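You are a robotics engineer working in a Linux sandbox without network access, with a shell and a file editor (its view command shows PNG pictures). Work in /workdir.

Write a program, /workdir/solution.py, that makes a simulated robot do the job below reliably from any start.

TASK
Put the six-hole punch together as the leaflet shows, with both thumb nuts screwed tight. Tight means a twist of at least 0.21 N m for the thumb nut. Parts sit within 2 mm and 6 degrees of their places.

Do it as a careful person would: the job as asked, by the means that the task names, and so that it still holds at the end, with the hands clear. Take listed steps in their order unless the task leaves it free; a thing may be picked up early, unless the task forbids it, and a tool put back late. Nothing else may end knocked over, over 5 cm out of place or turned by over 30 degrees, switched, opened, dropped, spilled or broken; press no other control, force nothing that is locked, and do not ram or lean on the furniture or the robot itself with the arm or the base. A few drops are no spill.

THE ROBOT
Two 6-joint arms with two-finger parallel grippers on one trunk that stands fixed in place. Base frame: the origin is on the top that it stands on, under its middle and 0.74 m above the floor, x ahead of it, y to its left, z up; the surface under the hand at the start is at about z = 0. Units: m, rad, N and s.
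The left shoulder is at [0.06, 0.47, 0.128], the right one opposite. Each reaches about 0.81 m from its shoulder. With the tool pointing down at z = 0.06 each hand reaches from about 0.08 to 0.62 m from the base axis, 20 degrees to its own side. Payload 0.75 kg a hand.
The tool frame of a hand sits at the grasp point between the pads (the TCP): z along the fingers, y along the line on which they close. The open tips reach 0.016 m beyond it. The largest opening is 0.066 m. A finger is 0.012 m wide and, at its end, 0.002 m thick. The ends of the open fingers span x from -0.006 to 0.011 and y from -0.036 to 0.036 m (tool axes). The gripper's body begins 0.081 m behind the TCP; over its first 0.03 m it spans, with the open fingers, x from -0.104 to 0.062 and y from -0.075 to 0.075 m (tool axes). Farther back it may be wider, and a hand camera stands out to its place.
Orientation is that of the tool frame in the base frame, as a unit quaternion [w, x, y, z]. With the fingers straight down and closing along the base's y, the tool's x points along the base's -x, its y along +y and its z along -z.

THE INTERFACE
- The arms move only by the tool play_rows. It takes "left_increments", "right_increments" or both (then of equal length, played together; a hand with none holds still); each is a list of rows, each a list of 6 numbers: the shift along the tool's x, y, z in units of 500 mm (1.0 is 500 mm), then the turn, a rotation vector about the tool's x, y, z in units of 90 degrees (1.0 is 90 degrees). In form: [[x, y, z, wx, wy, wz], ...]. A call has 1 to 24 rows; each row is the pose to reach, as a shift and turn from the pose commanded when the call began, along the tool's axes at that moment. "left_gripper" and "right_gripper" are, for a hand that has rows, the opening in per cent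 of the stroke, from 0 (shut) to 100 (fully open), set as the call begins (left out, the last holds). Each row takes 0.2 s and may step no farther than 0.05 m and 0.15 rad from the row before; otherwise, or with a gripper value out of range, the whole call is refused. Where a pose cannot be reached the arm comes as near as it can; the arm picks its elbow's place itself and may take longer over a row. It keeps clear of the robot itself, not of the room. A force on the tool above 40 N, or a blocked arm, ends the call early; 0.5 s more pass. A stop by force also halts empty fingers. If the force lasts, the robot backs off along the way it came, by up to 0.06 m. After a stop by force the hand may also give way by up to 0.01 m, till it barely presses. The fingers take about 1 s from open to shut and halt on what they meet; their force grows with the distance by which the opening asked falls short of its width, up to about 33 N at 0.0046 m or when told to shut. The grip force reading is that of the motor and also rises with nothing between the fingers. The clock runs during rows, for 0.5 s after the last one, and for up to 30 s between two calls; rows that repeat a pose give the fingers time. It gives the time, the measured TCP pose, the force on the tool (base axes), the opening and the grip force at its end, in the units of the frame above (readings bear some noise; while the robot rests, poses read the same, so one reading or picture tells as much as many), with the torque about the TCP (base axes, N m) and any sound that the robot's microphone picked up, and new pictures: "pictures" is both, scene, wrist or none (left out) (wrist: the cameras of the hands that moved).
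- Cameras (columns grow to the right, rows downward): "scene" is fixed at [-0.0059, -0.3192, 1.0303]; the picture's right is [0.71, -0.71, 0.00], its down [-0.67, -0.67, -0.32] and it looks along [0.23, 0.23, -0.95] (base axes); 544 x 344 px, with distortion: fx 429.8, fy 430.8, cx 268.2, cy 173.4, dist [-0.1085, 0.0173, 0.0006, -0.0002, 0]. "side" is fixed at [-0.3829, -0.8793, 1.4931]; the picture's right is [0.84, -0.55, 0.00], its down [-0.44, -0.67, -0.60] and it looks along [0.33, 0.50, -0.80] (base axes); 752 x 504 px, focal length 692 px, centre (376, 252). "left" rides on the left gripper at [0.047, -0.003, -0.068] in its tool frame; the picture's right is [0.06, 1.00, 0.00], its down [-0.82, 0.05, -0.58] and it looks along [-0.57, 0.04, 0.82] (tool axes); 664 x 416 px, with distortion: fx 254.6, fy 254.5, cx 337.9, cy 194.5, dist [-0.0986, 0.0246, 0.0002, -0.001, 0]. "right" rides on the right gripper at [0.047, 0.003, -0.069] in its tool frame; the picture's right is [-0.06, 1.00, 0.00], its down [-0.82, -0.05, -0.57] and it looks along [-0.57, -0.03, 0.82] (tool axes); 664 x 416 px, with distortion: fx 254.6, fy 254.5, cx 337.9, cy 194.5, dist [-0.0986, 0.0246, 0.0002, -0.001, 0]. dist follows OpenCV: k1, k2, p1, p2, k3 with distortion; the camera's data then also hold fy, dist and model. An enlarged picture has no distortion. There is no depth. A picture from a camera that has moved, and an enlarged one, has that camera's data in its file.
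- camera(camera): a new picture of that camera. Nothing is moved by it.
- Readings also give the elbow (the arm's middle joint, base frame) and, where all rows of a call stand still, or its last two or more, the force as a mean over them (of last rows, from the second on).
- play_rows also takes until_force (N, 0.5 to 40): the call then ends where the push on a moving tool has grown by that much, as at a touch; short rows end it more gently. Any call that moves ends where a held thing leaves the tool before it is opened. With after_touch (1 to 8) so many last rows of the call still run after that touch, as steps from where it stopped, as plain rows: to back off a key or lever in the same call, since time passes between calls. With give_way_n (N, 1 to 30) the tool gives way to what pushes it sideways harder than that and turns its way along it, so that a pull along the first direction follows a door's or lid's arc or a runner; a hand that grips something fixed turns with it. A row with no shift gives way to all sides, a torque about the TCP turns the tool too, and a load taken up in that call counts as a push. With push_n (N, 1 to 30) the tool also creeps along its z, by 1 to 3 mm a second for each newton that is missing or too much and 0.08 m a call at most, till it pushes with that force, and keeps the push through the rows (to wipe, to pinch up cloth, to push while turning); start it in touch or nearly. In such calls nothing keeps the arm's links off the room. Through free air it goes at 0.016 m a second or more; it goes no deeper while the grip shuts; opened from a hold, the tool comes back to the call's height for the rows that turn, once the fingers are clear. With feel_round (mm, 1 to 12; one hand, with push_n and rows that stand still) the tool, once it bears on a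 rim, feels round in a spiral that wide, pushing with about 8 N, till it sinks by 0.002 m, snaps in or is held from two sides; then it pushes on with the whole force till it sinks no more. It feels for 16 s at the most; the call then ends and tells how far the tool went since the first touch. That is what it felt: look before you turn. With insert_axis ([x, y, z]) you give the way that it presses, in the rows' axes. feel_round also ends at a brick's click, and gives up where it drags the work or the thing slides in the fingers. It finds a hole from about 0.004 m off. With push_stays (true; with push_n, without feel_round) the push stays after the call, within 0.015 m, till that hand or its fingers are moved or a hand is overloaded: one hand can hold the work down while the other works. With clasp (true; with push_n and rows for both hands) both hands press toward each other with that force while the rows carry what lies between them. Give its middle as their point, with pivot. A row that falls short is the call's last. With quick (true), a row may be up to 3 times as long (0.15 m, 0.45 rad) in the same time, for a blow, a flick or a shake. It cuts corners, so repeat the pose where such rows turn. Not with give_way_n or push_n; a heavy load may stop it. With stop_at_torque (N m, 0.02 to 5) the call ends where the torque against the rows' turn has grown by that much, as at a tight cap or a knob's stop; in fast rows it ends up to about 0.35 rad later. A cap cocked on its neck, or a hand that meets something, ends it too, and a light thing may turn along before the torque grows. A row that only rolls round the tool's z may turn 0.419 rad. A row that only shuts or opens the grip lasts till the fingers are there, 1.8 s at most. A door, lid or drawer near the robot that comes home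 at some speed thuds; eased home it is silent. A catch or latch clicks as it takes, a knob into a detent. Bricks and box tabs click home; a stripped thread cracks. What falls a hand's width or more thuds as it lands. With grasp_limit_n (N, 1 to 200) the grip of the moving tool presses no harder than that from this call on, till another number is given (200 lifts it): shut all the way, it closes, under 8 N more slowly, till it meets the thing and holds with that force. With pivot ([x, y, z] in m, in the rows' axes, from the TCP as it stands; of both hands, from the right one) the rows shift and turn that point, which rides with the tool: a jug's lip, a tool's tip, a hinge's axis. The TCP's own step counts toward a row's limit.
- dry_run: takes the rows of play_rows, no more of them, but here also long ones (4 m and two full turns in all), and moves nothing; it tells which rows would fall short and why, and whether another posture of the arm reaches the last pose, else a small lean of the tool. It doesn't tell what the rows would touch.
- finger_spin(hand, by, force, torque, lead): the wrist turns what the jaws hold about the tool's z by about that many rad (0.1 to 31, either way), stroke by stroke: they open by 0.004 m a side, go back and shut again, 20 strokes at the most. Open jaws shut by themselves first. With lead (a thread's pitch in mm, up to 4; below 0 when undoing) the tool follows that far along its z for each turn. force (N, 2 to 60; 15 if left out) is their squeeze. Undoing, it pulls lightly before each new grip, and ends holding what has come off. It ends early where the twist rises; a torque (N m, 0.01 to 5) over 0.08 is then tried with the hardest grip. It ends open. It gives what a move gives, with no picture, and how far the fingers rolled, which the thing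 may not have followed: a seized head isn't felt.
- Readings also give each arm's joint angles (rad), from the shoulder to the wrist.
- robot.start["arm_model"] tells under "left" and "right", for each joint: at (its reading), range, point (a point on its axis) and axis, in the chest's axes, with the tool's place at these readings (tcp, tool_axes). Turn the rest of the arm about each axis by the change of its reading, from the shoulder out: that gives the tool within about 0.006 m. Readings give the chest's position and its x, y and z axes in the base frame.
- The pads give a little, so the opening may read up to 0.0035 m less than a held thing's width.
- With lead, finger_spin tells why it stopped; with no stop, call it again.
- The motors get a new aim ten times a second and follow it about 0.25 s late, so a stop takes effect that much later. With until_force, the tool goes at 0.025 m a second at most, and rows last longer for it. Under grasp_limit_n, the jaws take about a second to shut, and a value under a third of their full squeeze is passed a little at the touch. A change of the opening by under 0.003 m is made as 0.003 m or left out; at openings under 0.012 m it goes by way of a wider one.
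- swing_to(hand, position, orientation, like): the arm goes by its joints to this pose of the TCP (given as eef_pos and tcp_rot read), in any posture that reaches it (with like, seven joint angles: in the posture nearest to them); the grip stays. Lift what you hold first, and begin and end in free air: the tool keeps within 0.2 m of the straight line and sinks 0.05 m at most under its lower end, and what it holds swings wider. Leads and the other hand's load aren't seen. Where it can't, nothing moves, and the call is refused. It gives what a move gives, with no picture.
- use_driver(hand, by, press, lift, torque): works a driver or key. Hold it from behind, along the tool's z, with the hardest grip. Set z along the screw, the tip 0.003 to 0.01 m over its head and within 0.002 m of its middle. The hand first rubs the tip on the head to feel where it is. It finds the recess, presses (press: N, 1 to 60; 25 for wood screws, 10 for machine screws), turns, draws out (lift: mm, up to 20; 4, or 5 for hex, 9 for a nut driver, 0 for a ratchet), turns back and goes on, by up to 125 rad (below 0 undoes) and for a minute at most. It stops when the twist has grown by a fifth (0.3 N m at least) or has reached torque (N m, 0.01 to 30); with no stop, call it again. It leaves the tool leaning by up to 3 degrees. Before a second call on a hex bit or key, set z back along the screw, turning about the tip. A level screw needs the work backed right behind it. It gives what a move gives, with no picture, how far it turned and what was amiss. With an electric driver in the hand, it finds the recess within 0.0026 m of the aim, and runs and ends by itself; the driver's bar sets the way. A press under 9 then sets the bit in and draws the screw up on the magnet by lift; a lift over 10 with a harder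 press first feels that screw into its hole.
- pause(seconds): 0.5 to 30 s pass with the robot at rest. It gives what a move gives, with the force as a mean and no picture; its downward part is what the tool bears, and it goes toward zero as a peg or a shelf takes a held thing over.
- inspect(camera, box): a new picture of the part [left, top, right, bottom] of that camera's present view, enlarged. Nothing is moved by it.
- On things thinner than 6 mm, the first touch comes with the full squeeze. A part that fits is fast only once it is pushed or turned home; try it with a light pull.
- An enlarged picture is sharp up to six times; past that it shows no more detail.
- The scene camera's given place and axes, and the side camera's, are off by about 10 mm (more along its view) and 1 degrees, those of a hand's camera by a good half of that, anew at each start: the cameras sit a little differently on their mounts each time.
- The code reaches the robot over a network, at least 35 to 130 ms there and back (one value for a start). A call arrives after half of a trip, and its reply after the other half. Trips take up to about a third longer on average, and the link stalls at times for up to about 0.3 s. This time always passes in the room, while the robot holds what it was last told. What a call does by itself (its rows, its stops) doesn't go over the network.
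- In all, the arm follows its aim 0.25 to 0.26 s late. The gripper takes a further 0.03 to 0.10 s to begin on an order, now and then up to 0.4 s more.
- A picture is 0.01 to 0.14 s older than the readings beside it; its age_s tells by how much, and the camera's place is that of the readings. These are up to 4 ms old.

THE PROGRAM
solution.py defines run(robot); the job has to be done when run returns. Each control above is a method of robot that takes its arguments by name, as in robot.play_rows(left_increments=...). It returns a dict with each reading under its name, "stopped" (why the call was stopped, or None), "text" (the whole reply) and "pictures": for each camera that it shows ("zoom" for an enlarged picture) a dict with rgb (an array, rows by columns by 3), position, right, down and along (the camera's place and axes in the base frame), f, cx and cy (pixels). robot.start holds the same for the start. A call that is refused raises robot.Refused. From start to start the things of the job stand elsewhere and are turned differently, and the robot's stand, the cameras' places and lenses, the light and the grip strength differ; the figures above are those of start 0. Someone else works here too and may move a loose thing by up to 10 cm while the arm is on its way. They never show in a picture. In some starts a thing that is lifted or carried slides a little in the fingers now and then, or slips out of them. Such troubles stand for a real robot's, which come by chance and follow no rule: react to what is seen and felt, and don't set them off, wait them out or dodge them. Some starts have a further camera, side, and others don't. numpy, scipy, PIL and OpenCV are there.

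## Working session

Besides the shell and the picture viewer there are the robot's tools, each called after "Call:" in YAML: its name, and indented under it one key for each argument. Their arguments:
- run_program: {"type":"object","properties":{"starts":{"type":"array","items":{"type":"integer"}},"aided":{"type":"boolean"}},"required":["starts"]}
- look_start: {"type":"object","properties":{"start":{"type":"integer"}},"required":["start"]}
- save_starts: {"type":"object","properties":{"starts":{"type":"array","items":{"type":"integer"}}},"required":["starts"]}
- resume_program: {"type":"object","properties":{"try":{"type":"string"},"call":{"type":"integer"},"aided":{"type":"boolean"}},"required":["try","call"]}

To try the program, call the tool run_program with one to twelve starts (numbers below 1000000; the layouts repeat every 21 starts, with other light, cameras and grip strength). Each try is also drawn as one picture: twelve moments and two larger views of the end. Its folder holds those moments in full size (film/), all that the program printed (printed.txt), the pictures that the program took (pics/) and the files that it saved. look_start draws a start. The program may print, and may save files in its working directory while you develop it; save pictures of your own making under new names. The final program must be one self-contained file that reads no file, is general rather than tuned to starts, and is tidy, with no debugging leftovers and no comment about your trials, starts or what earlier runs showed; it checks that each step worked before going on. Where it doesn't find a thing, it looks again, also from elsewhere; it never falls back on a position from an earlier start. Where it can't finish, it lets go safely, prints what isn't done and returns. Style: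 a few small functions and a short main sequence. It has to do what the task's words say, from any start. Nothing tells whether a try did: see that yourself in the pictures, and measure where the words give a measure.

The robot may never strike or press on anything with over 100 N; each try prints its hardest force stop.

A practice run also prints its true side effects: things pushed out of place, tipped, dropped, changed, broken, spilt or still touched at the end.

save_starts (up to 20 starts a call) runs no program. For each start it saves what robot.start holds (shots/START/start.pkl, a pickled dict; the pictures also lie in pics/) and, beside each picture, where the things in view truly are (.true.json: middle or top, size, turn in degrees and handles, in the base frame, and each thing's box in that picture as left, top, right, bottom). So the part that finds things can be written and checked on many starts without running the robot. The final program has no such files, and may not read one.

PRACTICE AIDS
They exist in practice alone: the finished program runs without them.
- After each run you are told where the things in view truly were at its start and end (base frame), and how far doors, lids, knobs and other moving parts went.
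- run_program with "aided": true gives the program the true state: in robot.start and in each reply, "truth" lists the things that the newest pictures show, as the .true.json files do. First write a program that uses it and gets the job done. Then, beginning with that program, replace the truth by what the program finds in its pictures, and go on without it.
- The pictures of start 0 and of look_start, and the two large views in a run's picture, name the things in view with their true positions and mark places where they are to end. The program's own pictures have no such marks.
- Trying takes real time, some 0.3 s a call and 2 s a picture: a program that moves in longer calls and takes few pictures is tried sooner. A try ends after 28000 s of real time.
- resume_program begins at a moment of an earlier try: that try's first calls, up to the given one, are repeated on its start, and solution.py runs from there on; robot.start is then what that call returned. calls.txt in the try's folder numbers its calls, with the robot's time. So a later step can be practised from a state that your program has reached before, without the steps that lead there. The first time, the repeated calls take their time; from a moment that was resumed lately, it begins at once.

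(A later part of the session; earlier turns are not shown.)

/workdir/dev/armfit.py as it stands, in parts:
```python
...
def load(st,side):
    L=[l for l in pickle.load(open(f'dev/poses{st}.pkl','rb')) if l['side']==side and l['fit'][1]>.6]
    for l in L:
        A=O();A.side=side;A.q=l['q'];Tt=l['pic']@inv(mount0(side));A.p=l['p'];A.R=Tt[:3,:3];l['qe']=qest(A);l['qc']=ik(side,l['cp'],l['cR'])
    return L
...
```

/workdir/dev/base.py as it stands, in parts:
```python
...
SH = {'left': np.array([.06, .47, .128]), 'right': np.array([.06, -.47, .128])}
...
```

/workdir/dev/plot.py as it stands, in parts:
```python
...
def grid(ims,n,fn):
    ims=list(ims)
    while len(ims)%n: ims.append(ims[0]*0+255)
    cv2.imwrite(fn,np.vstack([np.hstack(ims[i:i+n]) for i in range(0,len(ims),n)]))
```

```bash
cd /workdir; ls; ls dev; cat dev/base.py
```

```text
dev
pics
runs
shots
solution.py
start0
v
armfit.py
base.py
e1.py
e2.py
e3.py
e4.py
e5.py
e6.py
fing.py
fingfit.pkl
fingfit2.pkl
plot.py
poses11.pkl
poses14.pkl
poses18.pkl
poses35.pkl
scenefit.py
views.py
vis0.py
import numpy as np, cv2, pickle, time
from scipy.spatial.transform import Rotation as Rot
np.set_printoptions(precision=4, suppress=True, linewidth=170)
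DOWN = np.diag([-1., 1, -1])
def q2R(q): return Rot.from_quat([q[1], q[2], q[3], q[0]]).as_matrix()
def R2q(R):
    q = Rot.from_matrix(R).as_quat(); return [float(q[3]), float(q[0]), float(q[1]), float(q[2])]
def rv(v): return Rot.from_rotvec(v).as_matrix()
def lg(R): return Rot.from_matrix(R).as_rotvec()
def down(yaw=0, pitch=0):
    return rv([0, 0, np.radians(yaw)]) @ DOWN @ rv([0, np.radians(pitch), 0])
LOG = []
class Arm:
    def __init__(s, robot, side):
        s.robot, s.side = robot, side
        s.take(robot.start); s.cp, s.cR = s.p.copy(), s.R.copy()
    def take(s, r):
        s.r = r
        s.p = np.array(r[s.side + '_eef_pos']); s.R = q2R(r[s.side + '_tcp_rot'])
        s.q = np.array(r[s.side + '_joint angles']); s.f = np.array(r[s.side + '_wrist_force']); s.w = r[s.side + '_grip_width']
        return r
    def swing(s, p, R, **k):
        r = s.take(s.robot.swing_to(hand=s.side, position=[float(x) for x in p], orientation=R2q(R), **k)); s.cp, s.cR = np.array(p, float), R
        return r
    def rows(s, poses, grip=None, **k):
        rows = [list(map(float, np.r_[s.cR.T @ (p - s.cp) / .5, lg(s.cR.T @ R) / (np.pi / 2)])) for p, R in poses]
        a = {s.side + '_increments': rows, **k}
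        if grip is not None: a[s.side + '_gripper'] = grip
        r = s.take(s.robot.play_rows(**a)); s.cp, s.cR = np.array(poses[-1][0], float), poses[-1][1]
        return r
    def go(s, p, R=None, step=.04, hold=0, **k):
        p = np.array(p, float); R = s.cR if R is None else R
        w = lg(s.cR.T @ R); n = int(max(1, np.ceil(np.linalg.norm(p - s.cp) / step), np.ceil(np.linalg.norm(w) / .13)))
        poses = [(s.cp + (p - s.cp) * i / n, s.cR @ rv(w * i / n)) for i in range(1, n + 1)] + [(p, R)] * hold
        for i in range(0, len(poses), 24): r = s.rows(poses[i:i + 24], **k)
        return r
    def err(s): return np.r_[(s.p - s.cp) * 1000, np.degrees(lg(s.R @ s.cR.T))].round(2)
    def shot(s, tag, box=None):
        r = s.robot.inspect(camera=s.side, box=box) if box else s.robot.camera(camera=s.side)
        pic = list(r['pictures'].values())[0]
        LOG.append(dict(tag=tag, side=s.side, pic=pic, p=s.p, R=s.R, q=s.q, w=s.w, cp=s.cp, cR=s.cR, truth=r.get('truth'), box=box))
        return pic
def dump(): pickle.dump(LOG, open('log.pkl', 'wb'))
def truth(r, name): return [t for t in r['truth'] if t['name'] == name]
# ---- kinematics (own joint convention: waist, shoulder, elbow, roll, pitch, spin; same for both arms)
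def Rx(a): c, s = np.cos(a), np.sin(a); return np.array([[1, 0, 0], [0, c, -s], [0, s, c]])
def Ry(a): c, s = np.cos(a), np.sin(a); return np.array([[c, 0, s], [0, 1, 0], [-s, 0, c]])
def Rz(a): c, s = np.cos(a), np.sin(a); return np.array([[c, -s, 0], [s, c, 0], [0, 0, 1]])
UP, FORE, HAND = np.array([.05955, 0, .3]), .3, .1998
SH = {'left': np.array([.06, .47, .128]), 'right': np.array([.06, -.47, .128])}
def chain(side, q):
    R1 = Rz(q[0]); R2 = R1 @ Ry(q[1]); R3 = R2 @ Ry(q[2]); R4 = R3 @ Rz(q[3]); R5 = R4 @ Ry(q[4]); R6 = R5 @ Rz(q[5])
    s = SH[side]; e = s + R2 @ UP; w = e + R3[:, 2] * FORE; t = w + R5[:, 2] * HAND
    return t, R6, np.array([s, s, e, w, w, w]), np.array([R1[:, 2], R2[:, 1], R3[:, 1], R4[:, 2], R5[:, 1], R6[:, 2]])
def fk(side, q): return chain(side, q)[:2]
def jac(side, q):
    t, R, P, A = chain(side, q); return np.vstack([np.cross(A, t - P).T, A.T])
def ik(side, p, R):
    d = p - R[:, 2] * HAND - SH[side]; r = np.hypot(d[0], d[1]); D = np.linalg.norm(d); U = np.linalg.norm(UP); b = np.arctan2(UP[0], UP[2])
    c = (D * D - U * U - FORE ** 2) / (2 * U * FORE)
    if abs(c) > 1: return None
    g = np.arccos(c); q = np.zeros(6)
    q[0] = np.arctan2(d[1], d[0]); q[2] = g + b; q[1] = np.arctan2(r, d[2]) - np.arctan2(FORE * np.sin(g), U + FORE * np.cos(g)) - b
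    M = (Rz(q[0]) @ Ry(q[1] + q[2])).T @ R
    q[4] = np.arccos(M[2, 2]); q[3] = np.arctan2(M[1, 2], M[0, 2]); q[5] = np.arctan2(M[2, 1], -M[2, 0])
    return q
def own(side, q):
    s = -1 if side == 'left' else 1
    return np.array([s * q[0], q[1], q[3], s * q[4], q[5], s * q[6]])
def qest(A):
    q = own(A.side, A.q); q0 = q.copy()
    for _ in range(2):
        p, R = fk(A.side, q); J = jac(A.side, q)
        W = np.r_[[1 / 5e-5] * 3, [1 / 8e-4] * 3]
        M = np.vstack([J * W[:, None], np.eye(6) / 6e-4]); b = np.r_[np.r_[A.p - p, lg(A.R @ R.T)] * W, (q0 - q) / 6e-4]
        q = q + np.linalg.lstsq(M, b, rcond=None)[0]
    return q
def band(side, q):
    t, R, P, A = chain(side, q); u = np.array([np.cos(q[0]), np.sin(q[0]), 0])
    re, rw = (P[2] - P[0]) @ u, (P[3] - P[0]) @ u
    sag = .003 + .018 * re + .035 * rw
    return np.array([0, sag, .005, 0, .001, 0]), np.array([.0035, sag, .0065, .0045, .0055, .005])
def settle(A, p, R, n=4, tol=.0004, rec=None):
    qd = ik(A.side, np.array(p, float), R)
    lever = np.array([.45, .45, .35, .2, .2, .05])
    for i in range(n):
        q = qest(A); d = qd - q; c, h = band(A.side, qd)
        if i and np.linalg.norm(A.p - p) < tol: break
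        s = np.sign(d) * (np.abs(d) * lever > .00015)
        qc = np.where(s != 0, qd - c + s * h, q - c)
        A.go(*fk(A.side, qc))
        if rec is not None: rec.append(dict(side=A.side, i=i, q0=q, qd=qd, qc=qc, q=qest(A), e=A.p - p, f=A.f))
def proj(pic, X):
    d = np.atleast_2d(X) - pic['position']; x, y = d @ pic['right'] / (d @ pic['along']), d @ pic['down'] / (d @ pic['along'])
    if 'dist' in pic:
        k = pic['dist']; r2 = x * x + y * y; s = 1 + k[0] * r2 + k[1] * r2 * r2
        x, y = x * s + 2 * k[2] * x * y + k[3] * (r2 + 2 * x * x), y * s + 2 * k[3] * x * y + k[2] * (r2 + 2 * y * y)
    return np.c_[pic['cx'] + pic['f'] * x, pic['cy'] + pic.get('fy', pic['f']) * y]
def travel(A, q, **k):
    q0 = ik(A.side, A.cp, A.cR); n = 1
    while True:
        P = [fk(A.side, q0 + (q - q0) * i / n) for i in range(n + 1)]
        if all(np.linalg.norm(a[0] - b[0]) < .045 and np.linalg.norm(lg(a[1].T @ b[1])) < .14 for a, b in zip(P, P[1:])): break
        n += 1
    P = P[1:]
    for i in range(0, n, 18):
        r = A.rows(P[i:i + 18], **k)
        extra = [l for l in r['text'].split('\n') if not l.startswith(('left_', 'right_', 'chest', 'time'))]
        if r['stopped'] or extra: print('!!', r['stopped'], extra)
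    return r
def travel(A, q, **k):
    q0 = ik(A.side, A.cp, A.cR); n = 1
    while True:
        P = [fk(A.side, q0 + (q - q0) * i / n) for i in range(n + 1)]
        if all(np.linalg.norm(a[0] - b[0]) < .045 and np.linalg.norm(lg(a[1].T @ b[1])) < .14 for a, b in zip(P, P[1:])): break
        n += 1
    P = P[1:] + P[-1:]
    for i in range(0, len(P), 24):
        r = A.rows(P[i:i + 24], **k)
        extra = [l for l in r['text'].split('\n') if not l.startswith(('left', 'right', 'chest', 'time'))]
        if r['stopped'] or extra or np.abs(A.err()).max() > 35: print('!!', A.side, A.cp, A.err(), r['stopped'], str(extra)[:100])
    return r
```

```bash
cd /workdir; cat dev/views.py; cat dev/e6.py; cat dev/vis0.py; cat dev/fing.py
```

```text
SURVEY = [(.28, .13, .27, 0, 25), (.33, .19, .25, 0, 0), (.37, .2, .25, 0, -15), (.11, .2, .27, 0, 25),
          (.21, .13, .25, 90, 0), (.22, .17, .27, 90, 25), (.29, .36, .27, 90, 25)]
CALIB = [(.23, .04, .16, 0, 10, 0), (.3, .08, .16, -50, 20, 0), (.25, .02, .15, -90, 0, 10), (.2, .06, .14, -30, -15, -15),
         (.3, .07, .14, 20, 5, 15), (.27, .11, .15, 60, 0, -10), (.25, .06, .14, 100, -10, 0), (.27, .08, .16, 150, 5, -15)]
def vpose(side, x, y, z, yaw, pitch, roll=0):
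    s = 1 if side == 'left' else -1
    return np.array([x, s * y, z]), down(-s * yaw, pitch) @ Rx(np.radians(-s * roll))
def run(robot):
    L, R = Arm(robot, 'left'), Arm(robot, 'right')
    for A in (L, R): A.swing(*vpose(A.side, .3, .38, .25, 30, 0))
    for A in (R, L):
        for g in (35, 100):
            A.go(A.cp, grip=g, hold=4); A.shot('gripz%d' % g, [182, 70, 494, 265])
        for v in SURVEY[::-1]:
            travel(A, ik(A.side, *vpose(A.side, *v)))
            A.shot('survey', [0, 0, 350, 219]); A.shot('survey', [314, 0, 664, 219])
        for v in CALIB:
            travel(A, ik(A.side, *vpose(A.side, *v))); A.shot('view')
        travel(A, ik(A.side, *vpose(A.side, .3, .38, .25, 30, 0)))
    for l in LOG: l['pic'].pop('rgb')
    dump()
COOL, LIGHT, RED = np.array([-1., 0, 1]), np.array([.33, .33, .33]), np.array([1., -1, 0])
def T4(R=np.eye(3), p=(0, 0, 0)):
    T = np.eye(4); T[:3, :3] = R; T[:3, 3] = p; return T
def tw(v): return T4(rv(v[3:]), v[:3])
def app(T, X): return X @ T[:3, :3].T + T[:3, 3]
inv = np.linalg.inv
def camT(pic): return T4(np.array([pic['right'], pic['down'], pic['along']]).T, pic['position'])
def pix(pic, Xc):
    z = np.maximum(Xc[..., 2], .005); x, y = Xc[..., 0] / z, Xc[..., 1] / z
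    if 'dist' in pic:
        k = pic['dist']; r2 = np.minimum(x * x + y * y, 5); s = 1 + k[0] * r2 + k[1] * r2 * r2
        x, y = x * s + 2 * k[2] * x * y + k[3] * (r2 + 2 * x * x), y * s + 2 * k[3] * x * y + k[2] * (r2 + 2 * y * y)
    return np.stack([pic['cx'] + pic['f'] * x, pic['cy'] + pic.get('fy', pic['f']) * y], -1) - .5
def seg(a, b, c, n):
    a, b = np.array(a, float), np.array(b, float); t = (np.arange(n)[:, None] + .5) / n
    return np.c_[a + (b - a) * t, np.tile((b - a) / np.linalg.norm(b - a), (n, 1)), np.tile(c, (n, 1))]
def circ(x, y, z, r, c, n=16):
    a = np.arange(n) * 2 * np.pi / n
    return np.c_[x + r * np.cos(a), y + r * np.sin(a), np.full(n, z), -np.sin(a), np.cos(a), 0 * a, np.tile(c, (n, 1))]
def rect(L, W, z, c, nl=40, nw=8):
    P = [(-L / 2, -W / 2, z), (L / 2, -W / 2, z), (L / 2, W / 2, z), (-L / 2, W / 2, z)]
    return np.vstack([seg(P[i], P[(i + 1) % 4], c, nw if i % 2 else nl) for i in range(4)])
def logim(pic, s=.7):
    return cv2.GaussianBlur((pic["rgb"].astype(np.float32) / 255) ** 1.5, (0, 0), s) * 2.2
def normals(pic, Xc, Tc):
    uv = pix(pic, Xc); t = pix(pic, Xc + Tc * 1e-4) - uv; t /= np.linalg.norm(t, axis=1)[:, None] + 1e-12
    return uv, np.c_[-t[:, 1], t[:, 0]]
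def search(im, uv, n, C, reach, floor=.02):
    s = np.arange(-reach - 1, reach + 1.01, .5); t = np.c_[n[:, 1], -n[:, 0]]; P = 0
    for k in (-1, 0, 1):
        g = (uv[:, None] + n[:, None] * s[:, None] + t[:, None] * k * .8).astype(np.float32)
        P = P + cv2.remap(im, g[..., 0], g[..., 1], cv2.INTER_LINEAR, borderMode=cv2.BORDER_REPLICATE) / 3
    P = np.einsum('nsc,nc->ns', P, C); G = P[:, :-2] - P[:, 2:]; s = s[1:-1]
    peak = (G[:, 1:-1] >= G[:, :-2]) & (G[:, 1:-1] > G[:, 2:])
    k = np.argmax(np.where(peak, G[:, 1:-1], 0) * np.exp(-.5 * (s[1:-1] / reach) ** 2), 1) + 1; i = np.arange(len(k))
    a, b, c = G[i, k - 1], G[i, k], G[i, k + 1]
    return s[k] + .25 * np.clip((a - c) / (a - 2 * b + c - 1e-9), -1, 1), np.where(peak[i, k - 1] & (b > floor), b, 0)
def coarse(im, uv, n, C, J, cov, rng, rounds=(5, 3.5, 2.5, 1.5), M=1500):
    mean = np.zeros(len(cov)); H, W = im.shape[:2]; cs, idx = np.unique(C, axis=0, return_inverse=True); idx = idx.ravel()
    for s in rounds:
        b = cv2.GaussianBlur(im, (0, 0), s) @ cs.T.astype(np.float32); gy, gx = np.gradient(b, axis=(0, 1))
        th = rng.multivariate_normal(mean, cov, M); P = np.rint(uv + np.einsum('nkp,mp->mnk', J, th)).astype(int)
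        u, v = P[..., 0].clip(0, W - 1), P[..., 1].clip(0, H - 1)
        sc = np.tanh(-(gx[v, u, idx] * n[:, 0] + gy[v, u, idx] * n[:, 1]) * s * 12).mean(1)
        top = th[np.argsort(-sc)[:25]]; mean = top[:8].mean(0); cov = np.cov(top.T) * 1.2 + cov * .02
    return mean, sc.max()
exec(open('dev/base.py').read());exec(open('dev/plot.py').read());exec(open('dev/vis0.py').read())
def mount0(side):
    s=1 if side=='right' else -1
    al=np.array([-.5747,-.0349*s,.8176]);r=np.array([-.0605*s,.9982,0]);r-=al*(r@al)/(al@al);al/=np.linalg.norm(al);r/=np.linalg.norm(r)
    return T4(np.array([r,np.cross(al,r),al]).T,[.047,.0028*s,-.0682])
def fmodel(g,w):
    out=[]
    for s in(1,-1):
        A=np.array([g[0],0,g[1]]);B=np.array([g[2],0,g[3]]);Cc=np.array([g[4],g[9],-.02]);O=np.array([g[5],g[6],g[7]]);D=np.array([g[8],g[10],-.012])
        m=lambda P:P*[1,s,1]+[0,s*w/2,0]
        for a,b,n in((A+(B-A)*.1,B+(A-B)*.1,12),(B+(Cc-B)*.04,Cc,30),(D,O+(D-O)*.05,30)):
            out.append(seg(m(a),m(b),-LIGHT,n) if s>0 else seg(m(b),m(a),-LIGHT,n))
    return np.vstack(out)
if __name__=='__main__':
    g=np.array([.006,.016,-.004,.016,-.012,.006,.002,.016,.014,0,.018])
    rng=np.random.default_rng(0);ims=[]
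    for st in (14,11,18,35):
      for l in pickle.load(open(f'runs/006_start{st}/log.pkl','rb')):
        if l['tag']=='gripz100':
            pic=l['pic'];E=fmodel(g,l['w']);Ti=inv(mount0(l['side']));uv,n=normals(pic,app(Ti,E[:,:3]),E[:,3:6]@Ti[:3,:3].T)
            im=pic['rgb'][:,:,::-1].copy()
            for a,b in zip(uv,n): cv2.line(im,tuple(a.astype(int)),tuple((a+b*6).astype(int)),(0,255,0))
            ims.append(cv2.resize(im,None,fx=.6,fy=.6,interpolation=cv2.INTER_AREA))
    grid(ims,4,'v/a.png')
```

```bash
cd /workdir; cat dev/scenefit.py; cat dev/armfit.py; cat dev/plot.py
```

```text
__name__='x'
exec(open('dev/fing.py').read())
import json,sys
D0=dict(Hf=.012,Ls=.14,Ws=.008,Sx=.128,rd=.00475,h1=.0255,h2=.0445,h3=.0635,rp=.003,Hg=.014,rg=.00475,pd=.002,rgp=.00325,Px=.083,Hp=.012,Wp=.026,rr=.00475,Wf=.086,Lf=.31,Wd=.03,Wg=.03,rs=.003)
K=list(D0)
def models(d):
    H=[s*d[k] for s in(1,-1) for k in('h1','h2','h3')]
    foot=np.vstack([rect(d['Lf'],d['Wf'],d['Hf'],COOL,40,14),rect(d['Ls'],d['Ws'],d['Hf'],-LIGHT,20,2)])
    die=np.vstack([rect(.284,d['Wd'],.006,COOL*.5+LIGHT*.5,30,5)]+[circ(s*d['Sx'],0,.006,d['rd'],-LIGHT,12) for s in(1,-1)]+[circ(h,0,.006,d['rp'],-LIGHT,8) for h in H])
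    guide=np.vstack([circ(s*d['Sx'],0,d['Hg'],d['rg'],-LIGHT,12) for s in(1,-1)]+[circ(h,0,d['Hg']-d['pd'],d['rgp'],-LIGHT,8) for h in H]+[rect(.284,d['Wg'],d['Hg'],LIGHT*.5+COOL*.5,30,5)])
    press=np.vstack([circ(s*d['Px'],0,d['Hp'],d['rr'],-LIGHT,12) for s in(1,-1)]+[rect(.19,d['Wp'],d['Hp'],LIGHT*.7+RED*.3,24,5)])
    return [foot,die,guide,press]
Z0=[0,.012,.012,.012]
def world(d,P):
    out=[]
    for m,p,z in zip(models(d),P,Z0):
        T=T4(Rz(p[2]),[p[0],p[1],z]);out.append(np.c_[app(T,m[:,:3]),m[:,3:6]@T[:3,:3].T,m[:,6:]])
    return np.vstack(out)
def fmask(l):
    im=l['pic']['rgb'].astype(float).max(2);m=np.zeros(im.shape,np.uint8)
    for s in(1,-1):
        P=np.array([[.008,-.002,.018],[-.004,-.002,.018],[-.02,-.002,-.03],[-.02,0,-.06],[.03,.03,-.055],[.02,.05,-.035],[.014,.02,-.012]])*[1,s,1]+[0,s*l['w']/2,0]
        cv2.fillPoly(m,[pix(l['pic'],app(inv(l['mount']),P)).astype(np.int32)],1)
    return cv2.dilate(m,np.ones((9,9)))
if 1:
    st=int(sys.argv[1]);rng=np.random.default_rng(0)
    L=[l for l in pickle.load(open(f'runs/006_start{st}/log.pkl','rb')) if l['tag'][:4] in('view','lash')]
    fx=pickle.load(open('dev/fingfit.pkl','rb'))[11:].reshape(4,2,6)[(14,11,18,35).index(st)]
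    th={t['name']:t for t in json.load(open(f'shots/{st%21}/pics/000_side.true.json'))['things']}
    P=np.array([[*th[n]['centre'][:2],np.radians(th[n]['yaw'])] for n in('punch foot','die plate','guide bar','press bar')]);P0=P.copy()
    d=dict(D0);E=world(d,P)
    def prj(l,E,T): Ti=inv(T);return normals(l['pic'],app(Ti,E[:,:3]),E[:,3:6]@Ti[:3,:3].T)
    def jc(l,E,T):
        uv=prj(l,E,T)[0];return np.stack([(prj(l,E,T@tw(np.eye(6)[k]*1e-6))[0]-uv)/1e-6 for k in range(6)],-1)
    def vis(l,uv):
        ok=(uv>4).all(1)&(uv<[659,411]).all(1);u=uv.astype(int).clip(0,[663,415]);return ok&(l['mask'][u[:,1],u[:,0]]==0)
    for l in L:
        l['mount']=mount0(l['side'])@tw(fx[list(SH).index(l['side'])]);l['im']=logim(l['pic']);l['mask']=fmask(l)
        l['T']=camT(l['pic'])@inv(mount0(l['side']))@l['mount']
        for cov,rounds in((np.diag(np.r_[[.006]*3,[.04]*3]**2),(8,5,3.5,2.5)),(np.diag(np.r_[[.003]*3,[.015]*3]**2),(3,2,1.5))):
            uv,n=prj(l,E,l['T']);ok=vis(l,uv);m,sc=coarse(l['im'],uv[ok],n[ok],E[ok,6:],jc(l,E,l['T'])[ok],cov,rng,rounds,M=1200);l['T']=l['T']@tw(m)
        l['sc']=sc
    for it,reach in enumerate((6,4,3,3,2,2,1.5,1.5)):
        E=world(d,P);Es=[world({**d,k:d[k]+1e-6},P) for k in K]+[world(d,P+np.eye(12)[k].reshape(4,3)*1e-6) for k in range(12)]
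        ng=len(Es);Hs=np.diag(np.r_[[1/.003**2]*len(K),[1/.0003**2,1/.0003**2,1/.004**2]*4]);bs=Hs@np.r_[[D0[k]-d[k] for k in K],(P0-P).ravel()];loc=[]
        for l in L:
            uv,n=prj(l,E,l['T']);r,s=search(l['im'],uv,n,E[:,6:],reach);ok=vis(l,uv)&(s>.02)
            w=ok/(1+(r/(reach/4))**2)**2/.5**2
            A=np.einsum('nk,nkp->np',n,jc(l,E,l['T']));B=np.stack([np.sum((prj(l,e,l['T'])[0]-uv)*n,1)/1e-6 for e in Es],1)
            if it<2:B*=0
            Hi=inv(A.T@(A*w[:,None])+np.eye(6)*1e3);AB=A.T@(B*w[:,None]);a=A.T@(w*r)
            Hs+=B.T@(B*w[:,None])-AB.T@Hi@AB;bs+=B.T@(w*r)-AB.T@Hi@a;loc.append((Hi,AB,a));l['cov']=Hi;l['fit']=(ok.sum(),(np.abs(r[ok])<.7).mean());l['r']=np.where(ok,r,np.nan)
        x=np.linalg.solve(Hs,bs)
        for l,(Hi,AB,a) in zip(L,loc): l['T']=l['T']@tw(Hi@(a-AB@x))
        for k,v in zip(K,x): d[k]+=v
        P=P+x[len(K):].reshape(4,3)
    print({k:round(float(v)*1000,2) for k,v in d.items()});print((P-P0).ravel()*1000);print(np.round([l['fit'][1] for l in L],2))
    E=world(d,P);ims=[]
    for l in L[::12]:
        im=l['pic']['rgb'][:,:,::-1].copy();im[l['mask']>0]//=2;uv,n=prj(l,E,l['T'])
        for a,r in zip(uv,l['r']):
            if np.isfinite(r): cv2.circle(im,tuple(np.rint(a).astype(int)),1,(0,255,0) if abs(r)<.7 else (0,0,255),-1)
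        ims.append(im)
    grid(ims,2,f'v/fit{st}.png')
    pickle.dump([{k:(v if k!='pic' else camT(v)) for k,v in l.items() if k not in('im','mask')} for l in L],open(f'dev/poses{st}.pkl','wb'))
__name__='x'
exec(open('dev/fing.py').read())
from scipy.optimize import least_squares
class O:pass
def load(st,side):
    L=[l for l in pickle.load(open(f'dev/poses{st}.pkl','rb')) if l['side']==side and l['fit'][1]>.6]
    for l in L:
        A=O();A.side=side;A.q=l['q'];Tt=l['pic']@inv(mount0(side));A.p=l['p'];A.R=Tt[:3,:3];l['qe']=qest(A);l['qc']=ik(side,l['cp'],l['cR'])
    return L
def grav(side,q):
    t,R,P,A=chain(side,q);g=np.array([0,0,-9.81])
    ms=[(.8,P[0]+(P[2]-P[0])*.7,2),(.85,P[2]+(P[3]-P[2])*.55,4),(.9,P[3]+R[:,2]*.09,6)]
    return np.array([sum(np.cross(c-P[j],m*g)@A[j] for m,c,n in ms if j<n) for j in range(6)])
def err(T,Tm):
    D=inv(Tm)@T;return np.r_[D[:3,3],lg(D[:3,:3])]
if 1:
  for st in (14,11,18,35):
    for side in SH:
        L=load(st,side)
        for l in L:l['g']=grav(side,l['qe']);l['W']=np.linalg.cholesky(inv(l['cov']*4+np.diag(np.r_[[.0003]*3,[.001]*3]**2))).T
        def model(x,l):
            p,R=fk(side,l['qe']+x[:6]+x[12:18]*l['g']);return tw(x[18:24])@T4(R,p)@mount0(side)@tw(x[6:12])
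        sig=np.r_[[.05]*6,[.008]*3,[.01]*3,[.03]*6,[.0005]*3,[.001]*3]
        V=[l for l in L if l['tag']=='view']
        o=least_squares(lambda x:np.r_[np.concatenate([l['W']@err(l['T'],model(x,l)) for l in V]),x/sig],np.zeros(24),loss='soft_l1',x_scale=sig);x=o.x
        E=np.array([err(l['T'],model(x,l)) for l in V]);E0=np.array([err(l['T'],model(x*0,l)) for l in V])
        print(st,side,'off',(x[:6]*1000).round(0),'k',(x[12:18]*1000).round(1),'mount',(x[6:12]*1000).round(1));print('    rms',(E.std(0)*1000).round(1),'raw',(np.sqrt((E0**2).mean(0))*1000).round(0))
        if st==14:
          for l in L:
            if l['tag']!='view':
                p,R=fk(side,l['qe']+x[:6]+x[12:18]*l['g']);Tt=inv(tw(x[18:24]))@l['T']@inv(mount0(side)@tw(x[6:12]));print('      ',l['tag'],((ik(side,Tt[:3,3],Tt[:3,:3])-ik(side,p,R))*1000).round(1))
import numpy as np, cv2
COL=[(255,0,0),(0,150,0),(0,0,255),(0,180,180),(180,0,180),(0,0,0),(255,140,0),(120,120,120)]
def panel(series,title='',W=520,H=300,lines=True,ylim=None):
    im=np.full((H,W,3),255,np.uint8)
    X=np.concatenate([np.asarray(s[0],float) for s in series]);Y=np.concatenate([np.asarray(s[1],float) for s in series])
    x0,x1,y0,y1=np.nanmin(X),np.nanmax(X)+1e-9,np.nanmin(Y),np.nanmax(Y)+1e-9
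    if ylim: y0,y1=ylim
    T=lambda x,y:(int(50+(x-x0)/(x1-x0)*(W-60)),int(H-20-(y-y0)/(y1-y0)*(H-40)))
    for v in np.linspace(y0,y1,5):
        cv2.line(im,T(x0,v),T(x1,v),(225,225,225));cv2.putText(im,'%.3g'%v,(2,T(x0,v)[1]+4),0,.38,(0,0,0))
    for v in np.linspace(x0,x1,5): cv2.putText(im,'%.3g'%v,(T(v,y0)[0]-20,H-4),0,.38,(0,0,0))
    for k,s in enumerate(series):
        P=[T(x,y) for x,y in zip(*s) if np.isfinite(y)]
        for a,b in zip(P,P[1:]):
            if lines: cv2.line(im,a,b,COL[k%8],1,cv2.LINE_AA)
        for a in P: cv2.circle(im,a,2,COL[k%8],-1)
    cv2.putText(im,title,(60,14),0,.5,(0,0,0));return im
def grid(ims,n,fn):
    ims=list(ims)
    while len(ims)%n: ims.append(ims[0]*0+255)
    cv2.imwrite(fn,np.vstack([np.hstack(ims[i:i+n]) for i in range(0,len(ims),n)]))
```

Call:
run_program:
  starts: [0,3,9,16]

```text
start 0: the program ran to its end; ended at 88 s after 86 calls; force stops 0; side effects: none; picture: runs/008_start0/film.png
truly, at the start (base frame, m): punch foot middle [0.154, 0.032, 0.029], turned 83.0 degrees; die plate middle [0.276, 0.075, 0.015], turned -102.0 degrees; guide bar middle [0.333, 0.063, 0.042], turned -102.0 degrees; press bar middle [0.387, 0.051, 0.03], turned -102.0 degrees; punch spring middle [0.086, 0.26, 0.01], turned -92.0 degrees; punch spring middle [-0.03, 0.256, 0.01], turned 51.0 degrees; punch spring middle [0.184, 0.429, 0.01], turned 31.0 degrees; punch spring middle [0.488, 0.078, 0.01], turned 144.0 degrees; punch spring middle [0.065, 0.163, 0.01], turned 142.0 degrees; punch spring middle [0.05, 0.246, 0.01], turned 178.0 degrees; spacer collar middle [0.33, 0.328, 0.004], turned 42.0 degrees; punch pin middle [0.418, -0.096, 0.02], turned 174.0 degrees; punch pin middle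 [0.064, -0.074, 0.02], turned 96.0 degrees; punch pin middle [0.078, -0.265, 0.02], turned -42.0 degrees; punch pin middle [0.337, -0.361, 0.02], turned -152.0 degrees; punch pin middle [0.249, -0.4, 0.02], turned 39.0 degrees
truly, at the end (base frame, m): punch foot middle [0.154, 0.032, 0.029], turned 83.0 degrees; die plate middle [0.276, 0.075, 0.015], turned -102.0 degrees; guide bar middle [0.333, 0.063, 0.042], turned -102.0 degrees; press bar middle [0.387, 0.051, 0.03], turned -102.0 degrees; punch spring middle [0.086, 0.26, 0.01], turned -92.0 degrees; punch spring middle [-0.03, 0.256, 0.01], turned 51.0 degrees; punch spring middle [0.184, 0.429, 0.01], turned 31.0 degrees; punch spring middle [0.488, 0.078, 0.01], turned 144.0 degrees; punch spring middle [0.065, 0.163, 0.01], turned 142.0 degrees; punch spring middle [0.05, 0.246, 0.01], turned 178.0 degrees; spacer collar middle [0.33, 0.328, 0.004], turned 42.0 degrees; punch pin middle [0.418, -0.096, 0.02], turned 174.0 degrees; punch pin middle [0.064, -0.074, 0.02], turned 96.0 degrees; punch pin middle [0.078, -0.265, 0.02], turned -42.0 degrees; punch pin middle [0.337, -0.361, 0.02], turned -152.0 degrees; punch pin middle [0.249, -0.4, 0.02], turned 39.0 degrees

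start 3: the program ran to its end; ended at 89 s after 86 calls; force stops 0; side effects: none; picture: runs/008_start3/film.png
truly, at the start (base frame, m): punch foot middle [0.128, -0.015, 0.029], turned -95.0 degrees; die plate middle [0.228, 0.021, 0.015], turned -87.0 degrees; guide bar middle [0.286, 0.024, 0.042], turned -87.0 degrees; press bar middle [0.341, 0.026, 0.03], turned -87.0 degrees; punch spring middle [0.443, 0.073, 0.01], turned -12.0 degrees; punch spring middle [0.159, 0.303, 0.02], turned -12.0 degrees; punch spring middle [0.364, 0.208, 0.01], turned -101.0 degrees; punch spring middle [0.275, 0.254, 0.01], turned -28.0 degrees; punch spring middle [0.013, 0.117, 0.01], turned 157.0 degrees; punch spring middle [0.121, 0.22, 0.012], turned -89.0 degrees; spacer collar middle [-0.025, 0.33, 0.004], turned 152.0 degrees; punch pin middle [-0.008, -0.205, 0.02], turned 147.0 degrees; punch pin middle [0.26, -0.442, 0.02], turned -140.0 degrees; punch pin middle [0.257, -0.387, 0.02], turned -149.0 degrees; punch pin middle [0.103, -0.207, 0.026], turned -102.0 degrees; punch pin middle [-0.037, -0.307, 0.02], turned 23.0 degrees
truly, at the end (base frame, m): punch foot middle [0.128, -0.015, 0.029], turned -95.0 degrees; die plate middle [0.228, 0.021, 0.015], turned -87.0 degrees; guide bar middle [0.286, 0.024, 0.042], turned -87.0 degrees; press bar middle [0.341, 0.026, 0.03], turned -87.0 degrees; punch spring middle [0.443, 0.073, 0.01], turned -12.0 degrees; punch spring middle [0.159, 0.303, 0.02], turned -12.0 degrees; punch spring middle [0.364, 0.208, 0.01], turned -101.0 degrees; punch spring middle [0.275, 0.254, 0.01], turned -28.0 degrees; punch spring middle [0.013, 0.117, 0.01], turned 157.0 degrees; punch spring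 middle [0.121, 0.22, 0.012], turned -89.0 degrees; spacer collar middle [-0.025, 0.33, 0.004], turned 152.0 degrees; punch pin middle [-0.008, -0.205, 0.02], turned 147.0 degrees; punch pin middle [0.26, -0.442, 0.02], turned -140.0 degrees; punch pin middle [0.257, -0.387, 0.02], turned -149.0 degrees; punch pin middle [0.103, -0.207, 0.026], turned -102.0 degrees; punch pin middle [-0.037, -0.307, 0.02], turned 23.0 degrees

start 9: the program ran to its end; ended at 93 s after 86 calls; force stops 0; side effects: none; picture: runs/008_start9/film.png
truly, at the start (base frame, m): punch foot middle [0.199, -0.039, 0.029], turned -92.0 degrees; die plate middle [0.29, -0.043, 0.015], turned -90.0 degrees; guide bar middle [0.106, -0.027, 0.03], turned 87.0 degrees; press bar middle [0.403, -0.042, 0.03], turned -90.0 degrees; punch spring middle [0.331, 0.094, 0.01], turned 29.0 degrees; punch spring middle [0.399, 0.218, 0.01], turned 117.0 degrees; punch spring middle [0.294, 0.18, 0.01], turned -160.0 degrees; punch spring middle [0.431, 0.083, 0.01], turned 76.0 degrees; punch spring middle [0.334, -0.066, 0.01], turned -59.0 degrees; punch spring middle [0.352, 0.339, 0.01], turned -136.0 degrees; spacer collar middle [0.349, 0.234, 0.004], turned -16.0 degrees; punch pin middle [0.048, -0.204, 0.02], turned 87.0 degrees; punch pin middle [0.355, -0.241, 0.02], turned -140.0 degrees; punch pin middle [0.118, -0.32, 0.02], turned -87.0 degrees; punch pin middle [0.354, -0.293, 0.02], turned -3.0 degrees; punch pin middle [0.083, -0.327, 0.02], turned -170.0 degrees
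truly, at the end (base frame, m): punch foot middle [0.199, -0.039, 0.029], turned -92.0 degrees; die plate middle [0.29, -0.043, 0.015], turned -90.0 degrees; guide bar middle [0.106, -0.027, 0.03], turned 87.0 degrees; press bar middle [0.403, -0.042, 0.03], turned -90.0 degrees; punch spring middle [0.331, 0.094, 0.01], turned 29.0 degrees; punch spring middle [0.399, 0.218, 0.01], turned 117.0 degrees; punch spring middle [0.294, 0.18, 0.01], turned -160.0 degrees; punch spring middle [0.431, 0.083, 0.01], turned 76.0 degrees; punch spring middle [0.334, -0.066, 0.01], turned -59.0 degrees; punch spring middle [0.352, 0.339, 0.01], turned -136.0 degrees; spacer collar middle [0.349, 0.234, 0.004], turned -16.0 degrees; punch pin middle [0.048, -0.204, 0.02], turned 87.0 degrees; punch pin middle [0.355, -0.241, 0.02], turned -140.0 degrees; punch pin middle [0.118, -0.32, 0.02], turned -87.0 degrees; punch pin middle [0.354, -0.293, 0.02], turned -3.0 degrees; punch pin middle [0.344, -0.337, 0.02], turned 30.0 degrees

start 16: the program ran to its end; ended at 88 s after 86 calls; force stops 0; side effects: none; picture: runs/008_start16/film.png
truly, at the start (base frame, m): punch foot middle [0.187, -0.042, 0.029], turned -92.0 degrees; die plate middle [0.282, -0.066, 0.015], turned -89.0 degrees; guide bar middle [0.33, -0.154, 0.041], turned 91.0 degrees; press bar middle [0.395, -0.065, 0.03], turned -89.0 degrees; punch spring middle [0.434, 0.154, 0.01], turned -96.0 degrees; punch spring middle [0.463, -0.007, 0.01], turned 176.0 degrees; punch spring middle [0.345, 0.179, 0.01], turned 108.0 degrees; punch spring middle [0.018, 0.193, 0.01], turned -117.0 degrees; punch spring middle [0.099, 0.214, 0.01], turned -115.0 degrees; punch spring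 middle [0.446, 0.058, 0.01], turned 143.0 degrees; spacer collar middle [0.332, 0.092, 0.004], turned 75.0 degrees; punch pin middle [0.034, -0.224, 0.02], turned -83.0 degrees; punch pin middle [0.177, -0.28, 0.026], turned 1.0 degrees; punch pin middle [0.007, -0.322, 0.02], turned 70.0 degrees; punch pin middle [0.318, -0.365, 0.005], turned -85.0 degrees; punch pin middle [0.27, -0.444, 0.02], turned -9.0 degrees
truly, at the end (base frame, m): punch foot middle [0.187, -0.042, 0.029], turned -92.0 degrees; die plate middle [0.282, -0.066, 0.015], turned -89.0 degrees; guide bar middle [0.33, -0.154, 0.041], turned 91.0 degrees; press bar middle [0.395, -0.065, 0.03], turned -89.0 degrees; punch spring middle [0.434, 0.154, 0.01], turned -96.0 degrees; punch spring middle [0.463, -0.007, 0.01], turned 176.0 degrees; punch spring middle [0.345, 0.179, 0.01], turned 108.0 degrees; punch spring middle [0.018, 0.193, 0.01], turned -117.0 degrees; punch spring middle [0.099, 0.214, 0.01], turned -115.0 degrees; punch spring middle [0.446, 0.058, 0.01], turned 143.0 degrees; spacer collar middle [0.332, 0.092, 0.004], turned 75.0 degrees; punch pin middle [0.034, -0.224, 0.02], turned -83.0 degrees; punch pin middle [0.177, -0.28, 0.026], turned 1.0 degrees; punch pin middle [0.007, -0.322, 0.02], turned 70.0 degrees; punch pin middle [0.318, -0.365, 0.005], turned -85.0 degrees; punch pin middle [0.27, -0.444, 0.02], turned -9.0 degrees
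```

```bash
cd /workdir; ls runs/008_start0 runs/008_start0/pics | head -30; cat > dev/ld.py <<'E'
import glob,json
def loadrun(d):
    L=pickle.load(open(d+'/log.pkl','rb'));F=[f for f in sorted(glob.glob(d+'/pics/*.png')) if '/000_' not in f]
    assert len(F)==len(L),(len(F),len(L))
    for l,f in zip(L,F): l['pic']['rgb']=cv2.imread(f)[:,:,::-1].copy()
    return L
E
export OMP_NUM_THREADS=1; python3 -c "
exec(open('dev/base.py').read());exec(open('dev/plot.py').read());exec(open('dev/ld.py').read())
L=loadrun('runs/008_start0')
for side in SH:
  ims=[cv2.resize(l['pic']['rgb'][:,:,::-1],(498,312),interpolation=cv2.INTER_AREA) for l in L if l['tag']=='survey' and l['side']==side]
  grid(ims,4,'v/%s.png'%side)
"
```

```text
runs/008_start0:
calls.txt
film
film.png
log.pkl
pics
printed.txt
solution.py

runs/008_start0/pics:
000_left.json
000_left.png
000_right.json
000_right.png
000_scene.json
000_scene.png
000_side.json
000_side.png
005_zoom.json
005_zoom.png
007_zoom.json
007_zoom.png
009_zoom.json
009_zoom.png
010_zoom.json
010_zoom.png
013_zoom.json
013_zoom.png
014_zoom.json
014_zoom.png
```

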